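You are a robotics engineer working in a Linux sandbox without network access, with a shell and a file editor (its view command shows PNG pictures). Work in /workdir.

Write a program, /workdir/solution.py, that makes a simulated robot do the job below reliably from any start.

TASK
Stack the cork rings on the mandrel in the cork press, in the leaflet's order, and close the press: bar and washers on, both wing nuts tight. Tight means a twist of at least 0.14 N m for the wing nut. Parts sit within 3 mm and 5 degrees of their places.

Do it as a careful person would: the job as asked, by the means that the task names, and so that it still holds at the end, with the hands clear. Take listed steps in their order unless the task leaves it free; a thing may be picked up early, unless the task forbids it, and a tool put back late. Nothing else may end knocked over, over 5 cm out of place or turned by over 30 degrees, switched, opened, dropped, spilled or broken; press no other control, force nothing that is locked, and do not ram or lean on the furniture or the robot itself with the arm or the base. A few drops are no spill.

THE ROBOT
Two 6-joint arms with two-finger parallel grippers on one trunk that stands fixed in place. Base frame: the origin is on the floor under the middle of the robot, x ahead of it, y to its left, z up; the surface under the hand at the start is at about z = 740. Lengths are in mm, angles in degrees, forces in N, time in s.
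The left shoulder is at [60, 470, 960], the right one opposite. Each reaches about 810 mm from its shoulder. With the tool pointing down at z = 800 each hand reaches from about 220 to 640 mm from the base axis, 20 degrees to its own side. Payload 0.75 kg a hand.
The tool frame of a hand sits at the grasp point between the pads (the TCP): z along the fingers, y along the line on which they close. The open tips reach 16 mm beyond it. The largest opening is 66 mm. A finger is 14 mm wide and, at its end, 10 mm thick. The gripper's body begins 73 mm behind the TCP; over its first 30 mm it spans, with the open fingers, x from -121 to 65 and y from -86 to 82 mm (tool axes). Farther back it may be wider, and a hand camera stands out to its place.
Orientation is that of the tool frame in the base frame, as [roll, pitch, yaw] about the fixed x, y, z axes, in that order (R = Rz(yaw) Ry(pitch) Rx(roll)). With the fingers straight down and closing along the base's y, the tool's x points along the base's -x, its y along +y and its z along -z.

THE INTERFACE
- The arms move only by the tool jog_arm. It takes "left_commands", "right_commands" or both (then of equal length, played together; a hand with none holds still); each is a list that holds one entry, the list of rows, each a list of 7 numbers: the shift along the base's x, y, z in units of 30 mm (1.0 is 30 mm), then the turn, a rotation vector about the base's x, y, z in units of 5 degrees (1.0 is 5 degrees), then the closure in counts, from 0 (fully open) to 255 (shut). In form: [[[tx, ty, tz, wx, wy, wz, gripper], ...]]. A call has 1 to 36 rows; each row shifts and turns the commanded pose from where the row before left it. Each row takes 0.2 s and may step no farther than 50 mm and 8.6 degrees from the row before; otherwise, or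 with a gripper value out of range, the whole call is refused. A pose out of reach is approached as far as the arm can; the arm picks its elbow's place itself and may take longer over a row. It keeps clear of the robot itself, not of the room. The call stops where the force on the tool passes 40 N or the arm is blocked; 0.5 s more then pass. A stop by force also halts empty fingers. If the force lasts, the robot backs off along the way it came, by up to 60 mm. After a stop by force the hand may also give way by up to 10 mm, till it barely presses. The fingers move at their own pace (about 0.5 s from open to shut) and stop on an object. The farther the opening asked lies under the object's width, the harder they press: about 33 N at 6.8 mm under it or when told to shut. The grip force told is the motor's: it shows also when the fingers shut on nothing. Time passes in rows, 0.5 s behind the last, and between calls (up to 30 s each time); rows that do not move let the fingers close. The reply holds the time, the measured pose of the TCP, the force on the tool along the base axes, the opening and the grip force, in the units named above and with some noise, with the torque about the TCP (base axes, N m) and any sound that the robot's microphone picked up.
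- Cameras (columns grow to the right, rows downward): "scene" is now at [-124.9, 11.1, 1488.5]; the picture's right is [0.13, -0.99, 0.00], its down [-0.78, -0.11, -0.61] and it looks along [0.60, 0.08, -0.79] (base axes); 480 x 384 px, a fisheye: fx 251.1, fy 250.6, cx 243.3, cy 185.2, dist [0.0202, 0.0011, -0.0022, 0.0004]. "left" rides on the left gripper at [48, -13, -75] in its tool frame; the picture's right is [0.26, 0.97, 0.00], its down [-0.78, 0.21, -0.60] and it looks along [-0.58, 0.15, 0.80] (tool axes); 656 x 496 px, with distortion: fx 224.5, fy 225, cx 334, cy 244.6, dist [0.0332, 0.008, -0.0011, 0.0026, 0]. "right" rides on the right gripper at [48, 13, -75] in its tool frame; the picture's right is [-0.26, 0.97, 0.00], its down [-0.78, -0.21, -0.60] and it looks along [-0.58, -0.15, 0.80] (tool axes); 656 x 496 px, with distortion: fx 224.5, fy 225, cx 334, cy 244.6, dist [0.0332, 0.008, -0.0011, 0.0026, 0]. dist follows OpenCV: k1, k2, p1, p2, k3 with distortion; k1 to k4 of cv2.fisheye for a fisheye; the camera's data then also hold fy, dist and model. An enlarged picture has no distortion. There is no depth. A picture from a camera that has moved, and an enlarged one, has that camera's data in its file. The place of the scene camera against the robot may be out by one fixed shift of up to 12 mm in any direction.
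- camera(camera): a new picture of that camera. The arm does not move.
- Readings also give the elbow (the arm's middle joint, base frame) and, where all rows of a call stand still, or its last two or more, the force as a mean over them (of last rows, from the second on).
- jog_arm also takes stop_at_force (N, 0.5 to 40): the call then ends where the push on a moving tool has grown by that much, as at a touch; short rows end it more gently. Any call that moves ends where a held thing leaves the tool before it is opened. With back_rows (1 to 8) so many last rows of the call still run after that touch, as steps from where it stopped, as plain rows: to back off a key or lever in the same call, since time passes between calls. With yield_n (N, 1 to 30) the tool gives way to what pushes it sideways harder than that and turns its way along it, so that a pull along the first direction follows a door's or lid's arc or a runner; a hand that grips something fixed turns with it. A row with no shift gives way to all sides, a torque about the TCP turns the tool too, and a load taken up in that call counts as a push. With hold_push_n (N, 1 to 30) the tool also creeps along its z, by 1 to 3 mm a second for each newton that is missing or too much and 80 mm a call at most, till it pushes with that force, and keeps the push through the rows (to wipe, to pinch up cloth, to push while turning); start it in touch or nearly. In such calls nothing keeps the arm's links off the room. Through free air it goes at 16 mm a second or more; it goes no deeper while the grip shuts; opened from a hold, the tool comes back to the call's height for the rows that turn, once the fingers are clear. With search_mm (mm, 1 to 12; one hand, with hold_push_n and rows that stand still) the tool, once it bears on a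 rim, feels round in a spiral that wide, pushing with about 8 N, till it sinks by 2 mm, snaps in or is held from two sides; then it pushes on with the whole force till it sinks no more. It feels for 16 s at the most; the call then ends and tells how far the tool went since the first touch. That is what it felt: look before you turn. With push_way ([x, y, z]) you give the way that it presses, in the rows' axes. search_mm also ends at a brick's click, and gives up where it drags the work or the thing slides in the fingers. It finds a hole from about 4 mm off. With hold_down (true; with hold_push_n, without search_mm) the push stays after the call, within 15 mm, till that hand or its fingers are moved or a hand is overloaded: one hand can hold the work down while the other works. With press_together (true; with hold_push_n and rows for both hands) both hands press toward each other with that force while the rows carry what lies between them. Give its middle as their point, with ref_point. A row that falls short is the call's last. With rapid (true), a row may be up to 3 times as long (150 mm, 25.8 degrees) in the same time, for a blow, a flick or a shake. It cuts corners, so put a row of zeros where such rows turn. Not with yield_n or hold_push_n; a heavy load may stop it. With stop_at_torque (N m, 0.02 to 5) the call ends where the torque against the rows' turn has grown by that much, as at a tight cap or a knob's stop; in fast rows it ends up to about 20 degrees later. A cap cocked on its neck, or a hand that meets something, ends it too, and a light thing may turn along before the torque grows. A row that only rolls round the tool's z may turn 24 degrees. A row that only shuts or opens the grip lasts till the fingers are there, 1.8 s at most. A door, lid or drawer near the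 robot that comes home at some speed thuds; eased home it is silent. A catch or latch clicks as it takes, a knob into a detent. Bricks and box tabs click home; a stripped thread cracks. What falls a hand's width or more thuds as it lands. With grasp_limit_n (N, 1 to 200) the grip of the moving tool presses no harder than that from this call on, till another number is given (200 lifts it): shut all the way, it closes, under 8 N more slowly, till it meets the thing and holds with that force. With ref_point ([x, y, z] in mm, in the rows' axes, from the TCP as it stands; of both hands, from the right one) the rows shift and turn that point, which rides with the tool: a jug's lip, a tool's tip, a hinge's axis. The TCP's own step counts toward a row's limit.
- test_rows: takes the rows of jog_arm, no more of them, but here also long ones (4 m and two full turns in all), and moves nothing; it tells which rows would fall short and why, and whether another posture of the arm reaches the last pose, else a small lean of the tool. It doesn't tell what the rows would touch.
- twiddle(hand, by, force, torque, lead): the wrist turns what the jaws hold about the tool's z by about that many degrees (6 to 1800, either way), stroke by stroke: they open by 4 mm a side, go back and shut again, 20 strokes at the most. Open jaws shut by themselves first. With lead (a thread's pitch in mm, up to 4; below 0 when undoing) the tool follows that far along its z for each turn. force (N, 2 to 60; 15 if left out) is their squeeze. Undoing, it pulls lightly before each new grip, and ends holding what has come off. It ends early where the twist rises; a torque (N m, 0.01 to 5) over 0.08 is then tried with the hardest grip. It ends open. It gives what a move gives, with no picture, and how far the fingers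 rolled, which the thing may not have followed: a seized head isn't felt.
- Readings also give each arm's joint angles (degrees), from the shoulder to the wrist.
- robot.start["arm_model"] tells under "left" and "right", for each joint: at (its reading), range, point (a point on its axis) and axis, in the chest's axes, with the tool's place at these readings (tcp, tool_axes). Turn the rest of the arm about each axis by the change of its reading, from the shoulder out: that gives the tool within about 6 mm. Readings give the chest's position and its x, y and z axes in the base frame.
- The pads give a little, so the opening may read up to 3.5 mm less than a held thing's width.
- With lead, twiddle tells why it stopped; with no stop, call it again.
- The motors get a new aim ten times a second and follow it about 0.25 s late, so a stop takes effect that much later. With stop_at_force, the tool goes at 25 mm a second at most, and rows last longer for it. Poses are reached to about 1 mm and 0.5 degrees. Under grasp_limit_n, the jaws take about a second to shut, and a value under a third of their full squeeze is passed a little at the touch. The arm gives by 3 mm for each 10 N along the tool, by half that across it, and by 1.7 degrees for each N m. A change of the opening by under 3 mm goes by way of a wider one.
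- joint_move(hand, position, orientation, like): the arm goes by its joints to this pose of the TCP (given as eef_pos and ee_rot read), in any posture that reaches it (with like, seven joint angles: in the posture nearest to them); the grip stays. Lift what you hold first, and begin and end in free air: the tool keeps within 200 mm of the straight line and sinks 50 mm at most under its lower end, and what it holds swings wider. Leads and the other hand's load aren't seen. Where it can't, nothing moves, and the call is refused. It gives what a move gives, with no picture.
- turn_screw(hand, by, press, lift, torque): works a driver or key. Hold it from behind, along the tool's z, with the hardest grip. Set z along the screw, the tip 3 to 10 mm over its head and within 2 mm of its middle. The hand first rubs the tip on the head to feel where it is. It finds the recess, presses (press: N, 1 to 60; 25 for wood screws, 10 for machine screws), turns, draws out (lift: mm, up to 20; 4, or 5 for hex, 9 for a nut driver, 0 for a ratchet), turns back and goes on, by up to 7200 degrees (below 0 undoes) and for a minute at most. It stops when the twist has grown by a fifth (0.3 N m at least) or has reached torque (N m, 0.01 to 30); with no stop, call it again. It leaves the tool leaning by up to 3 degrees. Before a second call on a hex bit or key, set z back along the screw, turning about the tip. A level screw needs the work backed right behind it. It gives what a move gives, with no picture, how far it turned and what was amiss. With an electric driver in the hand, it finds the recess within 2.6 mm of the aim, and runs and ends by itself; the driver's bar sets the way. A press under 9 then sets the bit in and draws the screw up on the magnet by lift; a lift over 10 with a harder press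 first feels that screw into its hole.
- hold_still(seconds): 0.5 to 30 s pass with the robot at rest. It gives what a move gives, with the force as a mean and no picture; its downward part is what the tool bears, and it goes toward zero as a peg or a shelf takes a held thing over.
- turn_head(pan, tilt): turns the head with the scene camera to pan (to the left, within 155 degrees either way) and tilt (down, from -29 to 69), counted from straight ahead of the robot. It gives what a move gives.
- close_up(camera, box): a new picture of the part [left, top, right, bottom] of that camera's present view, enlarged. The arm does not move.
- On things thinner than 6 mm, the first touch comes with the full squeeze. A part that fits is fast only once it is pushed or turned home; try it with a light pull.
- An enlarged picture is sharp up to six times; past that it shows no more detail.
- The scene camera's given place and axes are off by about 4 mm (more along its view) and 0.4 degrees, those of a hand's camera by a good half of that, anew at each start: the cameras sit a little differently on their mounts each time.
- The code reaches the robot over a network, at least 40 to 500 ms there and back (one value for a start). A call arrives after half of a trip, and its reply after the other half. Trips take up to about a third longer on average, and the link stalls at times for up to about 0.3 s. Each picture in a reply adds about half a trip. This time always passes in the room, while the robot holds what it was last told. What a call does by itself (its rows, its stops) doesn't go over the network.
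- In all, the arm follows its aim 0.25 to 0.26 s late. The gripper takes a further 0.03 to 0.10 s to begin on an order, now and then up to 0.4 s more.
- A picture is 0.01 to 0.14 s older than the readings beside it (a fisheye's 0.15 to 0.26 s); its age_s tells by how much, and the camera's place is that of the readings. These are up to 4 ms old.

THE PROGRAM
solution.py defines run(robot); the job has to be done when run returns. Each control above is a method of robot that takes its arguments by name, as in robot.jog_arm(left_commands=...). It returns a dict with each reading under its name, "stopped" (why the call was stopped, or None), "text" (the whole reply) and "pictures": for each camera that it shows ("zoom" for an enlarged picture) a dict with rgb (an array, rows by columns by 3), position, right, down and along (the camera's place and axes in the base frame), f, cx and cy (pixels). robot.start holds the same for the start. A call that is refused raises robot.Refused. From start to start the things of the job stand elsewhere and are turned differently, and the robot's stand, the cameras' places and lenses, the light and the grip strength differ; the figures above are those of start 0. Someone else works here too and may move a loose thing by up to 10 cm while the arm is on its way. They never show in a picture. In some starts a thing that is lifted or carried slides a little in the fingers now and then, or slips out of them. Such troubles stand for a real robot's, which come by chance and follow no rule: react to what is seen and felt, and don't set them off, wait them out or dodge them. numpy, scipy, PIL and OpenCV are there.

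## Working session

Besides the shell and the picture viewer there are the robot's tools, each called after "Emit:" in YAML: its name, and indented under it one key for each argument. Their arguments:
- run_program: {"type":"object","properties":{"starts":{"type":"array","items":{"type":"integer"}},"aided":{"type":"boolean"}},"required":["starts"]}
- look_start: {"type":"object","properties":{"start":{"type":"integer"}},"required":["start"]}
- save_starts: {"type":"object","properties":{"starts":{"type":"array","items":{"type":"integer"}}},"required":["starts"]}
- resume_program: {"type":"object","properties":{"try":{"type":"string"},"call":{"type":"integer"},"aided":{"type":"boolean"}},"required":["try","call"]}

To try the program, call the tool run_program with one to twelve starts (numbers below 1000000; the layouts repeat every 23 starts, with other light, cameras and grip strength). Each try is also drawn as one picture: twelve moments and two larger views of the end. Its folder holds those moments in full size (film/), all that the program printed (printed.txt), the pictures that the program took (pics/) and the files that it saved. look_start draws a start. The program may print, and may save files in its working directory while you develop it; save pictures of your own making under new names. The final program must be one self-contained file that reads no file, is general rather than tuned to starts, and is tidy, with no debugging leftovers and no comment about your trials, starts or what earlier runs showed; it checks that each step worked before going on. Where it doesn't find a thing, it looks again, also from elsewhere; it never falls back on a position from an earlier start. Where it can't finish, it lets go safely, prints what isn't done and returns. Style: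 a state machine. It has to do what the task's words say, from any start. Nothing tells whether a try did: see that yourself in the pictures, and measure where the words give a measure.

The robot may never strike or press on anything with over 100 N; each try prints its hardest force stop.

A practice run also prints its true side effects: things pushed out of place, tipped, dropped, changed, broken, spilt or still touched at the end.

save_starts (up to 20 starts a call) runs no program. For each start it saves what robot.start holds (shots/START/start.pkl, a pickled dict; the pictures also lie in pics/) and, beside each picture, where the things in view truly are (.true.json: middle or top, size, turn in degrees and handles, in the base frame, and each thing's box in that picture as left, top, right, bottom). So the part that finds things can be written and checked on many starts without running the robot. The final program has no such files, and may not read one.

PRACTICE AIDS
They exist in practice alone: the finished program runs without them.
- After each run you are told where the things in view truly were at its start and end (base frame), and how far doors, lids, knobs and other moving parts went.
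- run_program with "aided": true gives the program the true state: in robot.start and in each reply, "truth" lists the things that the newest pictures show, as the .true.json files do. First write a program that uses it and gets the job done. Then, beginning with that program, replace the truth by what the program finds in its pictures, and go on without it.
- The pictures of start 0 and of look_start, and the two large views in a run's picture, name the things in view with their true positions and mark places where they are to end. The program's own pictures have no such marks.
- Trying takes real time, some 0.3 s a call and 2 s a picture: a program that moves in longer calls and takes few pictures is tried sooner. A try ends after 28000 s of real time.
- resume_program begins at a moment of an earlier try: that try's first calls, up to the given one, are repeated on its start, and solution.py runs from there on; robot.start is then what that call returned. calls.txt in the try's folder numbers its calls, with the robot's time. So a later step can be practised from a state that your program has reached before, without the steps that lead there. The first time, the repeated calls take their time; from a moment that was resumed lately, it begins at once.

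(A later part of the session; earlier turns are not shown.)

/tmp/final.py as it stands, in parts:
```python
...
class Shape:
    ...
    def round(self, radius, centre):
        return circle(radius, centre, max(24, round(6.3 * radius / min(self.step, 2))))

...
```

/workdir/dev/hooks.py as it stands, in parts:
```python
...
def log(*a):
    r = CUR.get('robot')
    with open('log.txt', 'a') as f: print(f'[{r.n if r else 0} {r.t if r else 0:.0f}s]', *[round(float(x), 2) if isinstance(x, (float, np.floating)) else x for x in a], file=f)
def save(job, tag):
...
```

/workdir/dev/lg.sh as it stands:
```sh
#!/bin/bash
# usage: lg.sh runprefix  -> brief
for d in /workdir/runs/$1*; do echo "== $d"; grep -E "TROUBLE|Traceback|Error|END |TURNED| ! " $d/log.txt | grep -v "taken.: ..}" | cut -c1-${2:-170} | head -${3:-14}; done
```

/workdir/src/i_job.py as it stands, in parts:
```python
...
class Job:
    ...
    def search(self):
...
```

Emit:
run_program:
  starts: [86,81,71,63,74]

```text
start 86: the program ran to its end; ended at 1126 s after 521 calls; force stops 1, the hardest at 40 N; side effects: none; picture: runs/037_start86/film.png
truly, at the start (base frame, mm): burl cork ring middle [608.0, 196.0, 746.0], turned 52.0 degrees; burl cork ring middle [321.0, 335.0, 746.0], turned -144.0 degrees; trim cork ring middle [578.0, 363.0, 749.0], turned -82.0 degrees; plain cork ring middle [472.0, 219.0, 750.0], turned 172.0 degrees; plain cork ring middle [339.0, 405.0, 746.0], turned 18.0 degrees; plain cork ring middle [383.0, 217.0, 746.0], turned 121.0 degrees; trim cork ring middle [393.0, 549.0, 743.0], turned 6.0 degrees; plain cork ring middle [649.0, 424.0, 746.0], turned 29.0 degrees; plain cork ring middle [347.0, 67.0, 746.0], turned 94.0 degrees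; trim cork ring middle [481.0, 579.0, 743.0], turned 117.0 degrees; burl cork ring middle [486.0, 502.0, 754.0], turned -97.0 degrees; steel mandrel middle [531.0, -186.0, 836.0], turned 85.0 degrees; press bar middle [317.0, -61.0, 747.0], turned -97.0 degrees; wide washer middle [393.0, -95.0, 749.0], turned 63.0 degrees; wide washer middle [358.0, -288.0, 741.0], turned -70.0 degrees; wing nut middle [490.0, -266.0, 749.0], turned -105.0 degrees
truly, at the end (base frame, mm): burl cork ring middle [608.0, 196.0, 746.0], turned 52.0 degrees; burl cork ring middle [321.0, 335.0, 746.0], turned -144.0 degrees; trim cork ring middle [578.0, 363.0, 749.0], turned -82.0 degrees; plain cork ring middle [472.0, 219.0, 750.0], turned 172.0 degrees; plain cork ring middle [339.0, 405.0, 746.0], turned 18.0 degrees; plain cork ring middle [383.0, 217.0, 746.0], turned 121.0 degrees; trim cork ring middle [393.0, 549.0, 743.0], turned 6.0 degrees; plain cork ring middle [649.0, 424.0, 746.0], turned 29.0 degrees; plain cork ring middle [347.0, 67.0, 746.0], turned 94.0 degrees; plain cork ring middle [614.0, 557.0, 746.0], turned -8.0 degrees; trim cork ring middle [481.0, 579.0, 743.0], turned 117.0 degrees; burl cork ring middle [486.0, 502.0, 754.0], turned -97.0 degrees; steel mandrel middle [540.0, -179.0, 836.0], turned 87.0 degrees; press bar middle [317.0, -61.0, 747.0], turned -97.0 degrees; wide washer middle [404.0, -78.0, 749.0], turned 56.0 degrees; wide washer middle [441.0, -229.0, 741.0], turned -33.0 degrees
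Not done:  (lost).
.

start 81: the program ran to its end; ended at 1199 s after 582 calls; force stops 2, the hardest at 40 N; side effects: none; picture: runs/037_start81/film.png
truly, at the start (base frame, mm): burl cork ring middle [341.0, 321.0, 746.0], turned 152.0 degrees; burl cork ring middle [554.0, 128.0, 746.0], turned -33.0 degrees; trim cork ring middle [368.0, 3.0, 743.0], turned -59.0 degrees; plain cork ring middle [354.0, 140.0, 746.0], turned -20.0 degrees; plain cork ring middle [530.0, 331.0, 759.0], turned 157.0 degrees; plain cork ring middle [581.0, 36.0, 746.0], turned 135.0 degrees; trim cork ring middle [489.0, 243.0, 751.0], turned 100.0 degrees; plain cork ring middle [700.0, 408.0, 746.0], turned 125.0 degrees; plain cork ring middle [436.0, 220.0, 758.0], turned 91.0 degrees; plain cork ring middle [644.0, 210.0, 746.0], turned -170.0 degrees; trim cork ring middle [331.0, 221.0, 743.0], turned 134.0 degrees; burl cork ring middle [329.0, -72.0, 746.0], turned 16.0 degrees; steel mandrel middle [633.0, -313.0, 836.0], turned 85.0 degrees; press bar middle [614.0, -192.0, 763.0], turned -109.0 degrees; wide washer middle [363.0, -388.0, 741.0], turned 40.0 degrees; wide washer middle [549.0, -241.0, 749.0], turned -89.0 degrees
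truly, at the end (base frame, mm): burl cork ring middle [341.0, 321.0, 746.0], turned 152.0 degrees; burl cork ring middle [554.0, 128.0, 746.0], turned -33.0 degrees; trim cork ring middle [368.0, 3.0, 743.0], turned -59.0 degrees; plain cork ring middle [354.0, 140.0, 746.0], turned -20.0 degrees; plain cork ring middle [530.0, 331.0, 759.0], turned 157.0 degrees; plain cork ring middle [581.0, 36.0, 746.0], turned 135.0 degrees; trim cork ring middle [489.0, 243.0, 751.0], turned 100.0 degrees; plain cork ring middle [700.0, 408.0, 746.0], turned 125.0 degrees; plain cork ring middle [436.0, 220.0, 758.0], turned 91.0 degrees; plain cork ring middle [644.0, 210.0, 746.0], turned -170.0 degrees; trim cork ring middle [331.0, 221.0, 743.0], turned 134.0 degrees; burl cork ring middle [329.0, -72.0, 746.0], turned 16.0 degrees; steel mandrel middle [633.0, -294.0, 836.0], turned 86.0 degrees; press bar middle [636.0, -172.0, 755.0], turned -93.0 degrees; wide washer middle [342.0, -473.0, 741.0], turned 31.0 degrees; wide washer middle [573.0, -211.0, 749.0], turned -108.0 degrees
Not done:  (lost).
.

start 71: the program ran to its end; ended at 1143 s after 507 calls; force stops 1, the hardest at 44 N; side effects: none; picture: runs/037_start71/film.png
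truly, at the start (base frame, mm): burl cork ring middle [477.0, 408.0, 754.0], turned -107.0 degrees; burl cork ring middle [463.0, 485.0, 746.0], turned 22.0 degrees; trim cork ring middle [625.0, 294.0, 743.0], turned -129.0 degrees; plain cork ring middle [356.0, 138.0, 746.0], turned -16.0 degrees; plain cork ring middle [339.0, 55.0, 746.0], turned 179.0 degrees; plain cork ring middle [402.0, 242.0, 758.0], turned 161.0 degrees; trim cork ring middle [621.0, 140.0, 743.0], turned 16.0 degrees; plain cork ring middle [367.0, 305.0, 751.0], turned -4.0 degrees; plain cork ring middle [411.0, -68.0, 746.0], turned 48.0 degrees; plain cork ring middle [576.0, 70.0, 746.0], turned -133.0 degrees; trim cork ring middle [488.0, 135.0, 746.0], turned -29.0 degrees; burl cork ring middle [448.0, 182.0, 754.0], turned 168.0 degrees; steel mandrel middle [537.0, -306.0, 836.0], turned 91.0 degrees; press bar middle [420.0, -238.0, 760.0], turned -110.0 degrees; wide washer middle [607.0, -257.0, 741.0], turned 155.0 degrees; wide washer middle [401.0, 27.0, 741.0], turned 37.0 degrees
truly, at the end (base frame, mm): burl cork ring middle [477.0, 408.0, 754.0], turned -107.0 degrees; burl cork ring middle [463.0, 485.0, 746.0], turned 22.0 degrees; trim cork ring middle [625.0, 294.0, 743.0], turned -129.0 degrees; plain cork ring middle [356.0, 138.0, 746.0], turned -16.0 degrees; plain cork ring middle [339.0, 55.0, 746.0], turned 179.0 degrees; plain cork ring middle [402.0, 242.0, 758.0], turned 161.0 degrees; trim cork ring middle [621.0, 140.0, 743.0], turned 16.0 degrees; plain cork ring middle [367.0, 305.0, 751.0], turned -4.0 degrees; plain cork ring middle [411.0, -68.0, 746.0], turned 48.0 degrees; plain cork ring middle [576.0, 70.0, 746.0], turned -133.0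 degrees; trim cork ring middle [488.0, 135.0, 746.0], turned -29.0 degrees; burl cork ring middle [448.0, 182.0, 754.0], turned 168.0 degrees; steel mandrel middle [537.0, -306.0, 836.0], turned 91.0 degrees; press bar middle [420.0, -238.0, 760.0], turned -110.0 degrees; wide washer middle [662.0, -251.0, 741.0], turned -161.0 degrees; wide washer middle [421.0, -6.0, 741.0], turned 31.0 degrees
Not done:  (lost).
.

start 63: the program ran to its end; ended at 1014 s after 519 calls; force stops 1, the hardest at 40 N; side effects: none; picture: runs/037_start63/film.png
truly, at the start (base frame, mm): burl cork ring middle [608.0, 196.0, 746.0], turned 52.0 degrees; burl cork ring middle [321.0, 335.0, 746.0], turned -144.0 degrees; trim cork ring middle [578.0, 362.0, 749.0], turned -82.0 degrees; plain cork ring middle [472.0, 219.0, 750.0], turned 172.0 degrees; plain cork ring middle [339.0, 405.0, 746.0], turned 18.0 degrees; plain cork ring middle [383.0, 217.0, 746.0], turned 121.0 degrees; trim cork ring middle [393.0, 549.0, 743.0], turned 6.0 degrees; plain cork ring middle [649.0, 424.0, 746.0], turned 29.0 degrees; plain cork ring middle [348.0, 67.0, 746.0], turned 94.0 degrees; steel mandrel middle [531.0, -186.0, 836.0], turned 85.0 degrees; press bar middle [317.0, -61.0, 747.0], turned -97.0 degrees; wide washer middle [393.0, -95.0, 749.0], turned 63.0 degrees; wide washer middle [358.0, -288.0, 741.0], turned -70.0 degrees; wing nut middle [489.0, -266.0, 749.0], turned -105.0 degrees; wing nut middle [361.0, 134.0, 749.0], turned 26.0 degrees; hardware board middle [471.0, -111.0, 758.0], turned -95.0 degrees
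truly, at the end (base frame, mm): burl cork ring middle [608.0, 196.0, 746.0], turned 52.0 degrees; burl cork ring middle [321.0, 335.0, 746.0], turned -144.0 degrees; trim cork ring middle [578.0, 362.0, 749.0], turned -82.0 degrees; plain cork ring middle [472.0, 219.0, 750.0], turned 172.0 degrees; plain cork ring middle [339.0, 405.0, 746.0], turned 18.0 degrees; plain cork ring middle [383.0, 217.0, 746.0], turned 121.0 degrees; trim cork ring middle [393.0, 549.0, 743.0], turned 6.0 degrees; plain cork ring middle [649.0, 424.0, 746.0], turned 29.0 degrees; plain cork ring middle [348.0, 67.0, 746.0], turned 94.0 degrees; plain cork ring middle [615.0, 557.0, 746.0], turned -8.0 degrees; trim cork ring middle [482.0, 579.0, 743.0], turned 117.0 degrees; burl cork ring middle [486.0, 502.0, 754.0], turned -97.0 degrees; steel mandrel middle [534.0, -191.0, 836.0], turned 88.0 degrees; press bar middle [317.0, -61.0, 747.0], turned -97.0 degrees; wide washer middle [388.0, -76.0, 749.0], turned 95.0 degrees; wide washer middle [381.0, -292.0, 741.0], turned -54.0 degrees
Not done:  (lost).
.

start 74: the program ran to its end; ended at 881 s after 460 calls; force stops 3, the hardest at 40 N; side effects: none; picture: runs/037_start74/film.png
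truly, at the start (base frame, mm): burl cork ring middle [463.0, 49.0, 746.0], turned -115.0 degrees; burl cork ring middle [640.0, 82.0, 746.0], turned 14.0 degrees; trim cork ring middle [379.0, 225.0, 751.0], turned 124.0 degrees; plain cork ring middle [319.0, 279.0, 746.0], turned -167.0 degrees; plain cork ring middle [433.0, 404.0, 746.0], turned -63.0 degrees; plain cork ring middle [611.0, 189.0, 746.0], turned -68.0 degrees; trim cork ring middle [335.0, -25.0, 743.0], turned -132.0 degrees; plain cork ring middle [405.0, 4.0, 746.0], turned -154.0 degrees; plain cork ring middle [352.0, -118.0, 746.0], turned -76.0 degrees; plain cork ring middle [567.0, -17.0, 746.0], turned -44.0 degrees; trim cork ring middle [516.0, 297.0, 751.0], turned -147.0 degrees; burl cork ring middle [640.0, -124.0, 746.0], turned 91.0 degrees; steel mandrel middle [488.0, -394.0, 836.0], turned 99.0 degrees; press bar middle [372.0, -215.0, 747.0], turned -172.0 degrees; wide washer middle [511.0, -296.0, 746.0], turned -13.0 degrees; wide washer middle [409.0, -510.0, 741.0], turned -43.0 degrees
truly, at the end (base frame, mm): burl cork ring middle [463.0, 49.0, 746.0], turned -115.0 degrees; burl cork ring middle [640.0, 82.0, 746.0], turned 14.0 degrees; trim cork ring middle [379.0, 225.0, 751.0], turned 124.0 degrees; plain cork ring middle [319.0, 279.0, 746.0], turned -167.0 degrees; plain cork ring middle [433.0, 404.0, 746.0], turned -63.0 degrees; plain cork ring middle [611.0, 189.0, 746.0], turned -68.0 degrees; trim cork ring middle [335.0, -25.0, 743.0], turned -132.0 degrees; plain cork ring middle [405.0, 4.0, 746.0], turned -154.0 degrees; plain cork ring middle [352.0, -118.0, 746.0], turned -76.0 degrees; plain cork ring middle [567.0, -17.0, 746.0], turned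 -44.0 degrees; trim cork ring middle [516.0, 297.0, 751.0], turned -147.0 degrees; burl cork ring middle [640.0, -124.0, 746.0], turned 91.0 degrees; steel mandrel middle [498.0, -385.0, 836.0], turned 101.0 degrees; press bar middle [372.0, -214.0, 747.0], turned -171.0 degrees; wide washer middle [524.0, -289.0, 741.0], turned -18.0 degrees; wide washer middle [461.0, -459.0, 741.0], turned 97.0 degrees
Not done:  (lost).
.
```

```bash
cd /workdir; cat > dev/k3.py <<'E'
import re,glob,sys,numpy as np
R=[]
for f in sorted(glob.glob(f'/workdir/runs/{sys.argv[1]}_*/log.txt')):
    for l in open(f):
        if 'RES' in l:
            v=[float(x) for x in re.findall(r'-?\d+\.?\d*(?:e-?\d+)?',l.split('RES')[1].replace('m2','mm'))]
            R.append([int(re.search(r'start(\d+)',f)[1]),int(l.split()[0][1:]),'left' in l]+v)
R=np.array(R); np.save('/tmp/R.npy',R)
# 3 tilt 4 keep 5 lim 6 off 7 b0 8 b1 9,10 dz 11 roll 12-17 m 18 o1 19 o2 20-25 m2
for t in sorted(set(R[:,3])):
    X=R[R[:,3]==t]; X=X[np.argsort(X[:,12])]
    print('tilt',t,len(X),'zfit',X[:,15].mean().round(2),X[:,15].std().round(2),'s+off',(X[:,12]+X[:,6]).mean().round(2),(X[:,12]+X[:,6]).std().round(2))
    for k in (0,1): print('  keep',k,' '.join(f"{x[12]:.1f}{'+' if x[19]>20 else 's' if x[18]>20 else 'X'}" for x in X if x[4]==k))
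E
python3 dev/k3.py 037; dev/lg.sh 037 120 5
```

```text
tilt 0.0 36 zfit -0.94 0.33 s+off 3.61 1.32
  keep 0 -2.4X 0.5+ 0.8X 1.0X 1.0+ 1.2+ 2.2+ 2.3+ 3.0+ 3.2+ 3.8+ 4.5+ 5.1+ 6.4+ 6.9+ 7.3+
  keep 1 -1.1s 0.9+ 1.9+ 2.2+ 2.2+ 2.7+ 2.8+ 2.9+ 2.9+ 3.0+ 3.8+ 4.0+ 4.2+ 5.4+ 6.0+ 6.2+ 6.6+ 7.0+ 7.9+ 8.2+
tilt 10.0 27 zfit -0.31 0.34 s+off 3.39 0.73
  keep 0 0.9+ 1.2+ 3.1+ 3.5+ 3.6+ 4.0+ 4.5+ 4.7+ 5.9+ 6.0+ 6.0+ 6.4+ 6.7+ 7.9+
  keep 1 0.2+ 1.2X 3.2+ 3.7+ 4.0s 4.2+ 4.2+ 4.4+ 4.6+ 4.7+ 4.8+ 5.8+ 6.4+
tilt 20.0 28 zfit 0.19 0.31 s+off 1.69 0.77
  keep 0 -1.1+ -0.7+ -0.4+ 2.1+ 3.3+ 3.5+ 3.5+ 3.6s 3.8+ 4.7+ 5.3+
  keep 1 -3.1X -2.6s -1.5s -1.2+ -1.2X -0.9+ -0.2+ 0.2+ 1.0+ 1.4+ 1.6+ 1.7+ 2.0+ 2.4+ 4.1+ 5.3+ 5.4+
tilt 30.0 13 zfit -0.02 1.21 s+off 0.92 1.73
  keep 0 -5.2X -1.1X -0.9+ -0.6+
  keep 1 -6.3X -1.3+ -0.7X 0.2+ 2.0+ 2.1+ 2.9+ 2.9+ 3.6+
tilt 40.0 23 zfit 0.65 0.65 s+off 2.62 2.04
  keep 0 -4.4X -0.0X 0.1+ 0.1+ 0.8+ 3.7+ 4.7+ 4.8s 6.6X 9.0X
  keep 1 -2.2X -0.8s 0.0+ 1.9+ 1.9+ 3.2+ 3.3+ 3.3+ 4.7+ 5.1s 5.5+ 5.8+ 6.3+
== /workdir/runs/037_start63
[78 166s]    ! jog_arm {'stopped': 'stopped in row 12 (right hand): the held thing left the tool; the commanded pose is 
[82 172s] TROUBLE lost
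[205 410s]    ! jog_arm {'stopped': 'stopped in row 1 (right hand): the force on the tool passed its limit at 40 N (the 
[387 731s]    ! jog_arm {'stopped': 'stopped in row 4 (right hand): the held thing left the tool; the commanded pose is 
[401 754s] TROUBLE lost
== /workdir/runs/037_start71
[115 270s] TROUBLE the hand couldn't get there
[184 408s] TROUBLE lost
[239 538s] TROUBLE lost
[279 632s] TROUBLE lost
[345 798s]    ! jog_arm {'stopped': 'stopped in row 2 (right hand): the force on the tool passed its limit at 44 N (the 
== /workdir/runs/037_start74
[64 139s]    ! jog_arm {'stopped': 'stopped in row 16 (right hand): the held thing left the tool; the commanded pose is 
[68 144s] TROUBLE lost
[142 306s]    ! jog_arm {'stopped': 'stopped in row 10 (right hand): the held thing left the tool; the commanded pose is
[144 308s]    ! jog_arm {'stopped': 'stopped in row 1 (right hand): the force on the tool passed its limit at 40 N (the 
[164 352s]    ! jog_arm {'stopped': 'stopped in row 1 (right hand): the force on the tool passed its limit at 40 N (the 
== /workdir/runs/037_start81
[54 126s] TROUBLE lost
[160 352s] TROUBLE lost
[268 585s]    ! jog_arm {'stopped': 'stopped in row 1 (right hand): the force on the tool passed its limit at 40 N (the 
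[306 661s]    ! jog_arm {'stopped': 'stopped in row 1 (right hand): the force on the tool passed its limit at 40 N (the 
[504 1019s] TROUBLE lost
== /workdir/runs/037_start86
[79 174s]    ! jog_arm {'stopped': 'stopped in row 8 (right hand): the held thing left the tool; the commanded pose is n
[83 179s] TROUBLE lost
[114 261s] TROUBLE lost
[358 742s]    ! jog_arm {'stopped': 'stopped in row 1 (right hand): the force on the tool passed its limit at 40 N (the 
[372 764s]    ! jog_arm {'stopped': 'stopped in row 4 (right hand): the held thing left the tool; the commanded pose is 
```

```bash
cd /workdir; ls; wc -l src/*.py; cat dev/mk.sh; cat dev/hooks.py | head -120; cat dev/x5.py
```

```text
__pycache__
dev
pics
runs
shots
solution.py
src
start0
   154 src/a_geometry.py
   181 src/b_shapes.py
   205 src/c_view.py
   397 src/d_survey.py
   185 src/e_kinematics.py
   381 src/f_arm.py
   546 src/g_plan.py
   205 src/h_hand.py
   565 src/i_job.py
  2819 total
#!/bin/bash
# usage: mk.sh main.py
cat /workdir/src/[a-y]_*.py "$@" > /workdir/solution.py; python3 -m py_compile /workdir/solution.py && wc -l /workdir/solution.py


# ===== dev hooks =====
import pickle, os, time, resource, glob, traceback
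np.set_printoptions(precision=2, suppress=True, linewidth=220)
T0 = time.time()
class Tap:
    def __init__(self, robot, n=0): self._r, self.n, self.t, self.last = robot, n, 0, None
    def __getattr__(self, name):
        f = getattr(self._r, name)
        if name in ('start', 'Refused'): return f
        def call(**kw):
            if time.time() - T0 > CUR.get('limit', 2700): raise SystemError('time limit')
            self.n += 1; r = f(**kw); self.t = r.get('t', self.t); self.last = r
            extra = {k: v for k, v in r.items() if k not in ('t', 'text', 'pictures', 'truth') and not k.startswith(('left', 'right', 'chest', 'head')) and 'times;' not in k and k != 'taken' and 'so far' not in k and v is not None}
            extra.update({l: '' for l in r['text'].splitlines() if l.split(':')[0] not in r and not l.startswith(('picture', 'Picture'))} if not r.get('pictures') else {})
            if extra: log('   !', name, str(extra)[:300])
            if CUR.get('trace') and name == 'jog_arm':
                s = CUR['trace']; rows = np.array(kw[s + '_commands'][0]) if s + '_commands' in kw else np.zeros((1, 7))
                log('      >', len(rows), rows.sum(0)[:6] * [30, 30, 30, 5, 5, 5], '->', np.array(r[s + '_eef_pos']), np.array(r[s + '_joint angles'])[[0, 1, 3, 4, 5, 6]])
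            return r
        return call
CUR = {}
def log(*a):
    r = CUR.get('robot')
    with open('log.txt', 'a') as f: print(f'[{r.n if r else 0} {r.t if r else 0:.0f}s]', *[round(float(x), 2) if isinstance(x, (float, np.floating)) else x for x in a], file=f)
def save(job, tag):
    if not isinstance(tag, str):
        if tag.name not in ('CHOOSE', 'TIGHTEN', 'SWEEP', 'FINISH'): return
        tag = tag.name
    class P(pickle.Pickler):
        def persistent_id(self, o):
            if o is job.robot: return 'robot'
            if isinstance(o, Trouble): return 'None'
            if isinstance(o, type) and globals().get(o.__name__) is o: return o.__name__
            if isinstance(o, np.ndarray) and o.ndim == 3 and o.dtype == np.uint8: return 'img%d,%d' % o.shape[:2]
    os.makedirs('ck', exist_ok=True)
    with open(f'ck/{job.robot.n:04d}_{tag}.pkl', 'wb') as f: P(f).dump(job)
def load(robot, path):
    path = sorted(glob.glob('/workdir/runs/' + path))[-1]
    c = CUR['robot'] = Tap(robot, int(os.path.basename(path)[:4]))
    class U(pickle.Unpickler):
        def persistent_load(self, k): return c if k == 'robot' else None if k == 'None' else np.zeros((*eval(k[3:]), 3), np.uint8) if k.startswith('img') else globals()[k]
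    job = U(open(path, 'rb')).load()
    for a in job.arms:
        if f'{a.side}_opening' in robot.start: a.read(robot.start)
    return job
def shot(view, things, tag, gamma=0.8):
    im = (255 * (view.rgb / 255.) ** gamma).astype(np.uint8)
    for i, t in enumerate(things):
        if t is None: continue
        for u in view.outline(t.shape, t.pose, solids_of([x for x in things if x is not None], t))[1]: cv2.circle(im, tuple(np.round(u * 8).astype(int)), 6, ((0,255,255),(255,0,255),(0,255,0))[i % 3], -1, cv2.LINE_AA, 3)
    os.makedirs('ov', exist_ok=True); cv2.imwrite(f'ov/{CUR["robot"].n:04d}_{tag.replace(" ", "")}.jpg', im[..., ::-1])
def record(arm, start, postures, lead, touch):
    with open('leads.txt', 'a') as f: print(CUR['robot'].n, SIDES[arm.side], int(touch), *np.round(np.r_[start, postures[-1], arm.q, lead, wrap(solve(arm.side, arm.aim) - arm.q), arm.calibration.weight_torques(arm.q), arm.bearing], 2), file=f)
def run(robot):
    CUR['limit'] = 4800
    robot = CUR['robot'] = Tap(robot); job = Job(robot)
    try: job.run()
    except Exception: log(traceback.format_exc()); print('CRASH')
    log('END', len(job.bench.placed), job.done, 'real', time.time() - T0, 'cpu', time.process_time(), 'mem', resource.getrusage(resource.RUSAGE_SELF).ru_maxrss)
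```

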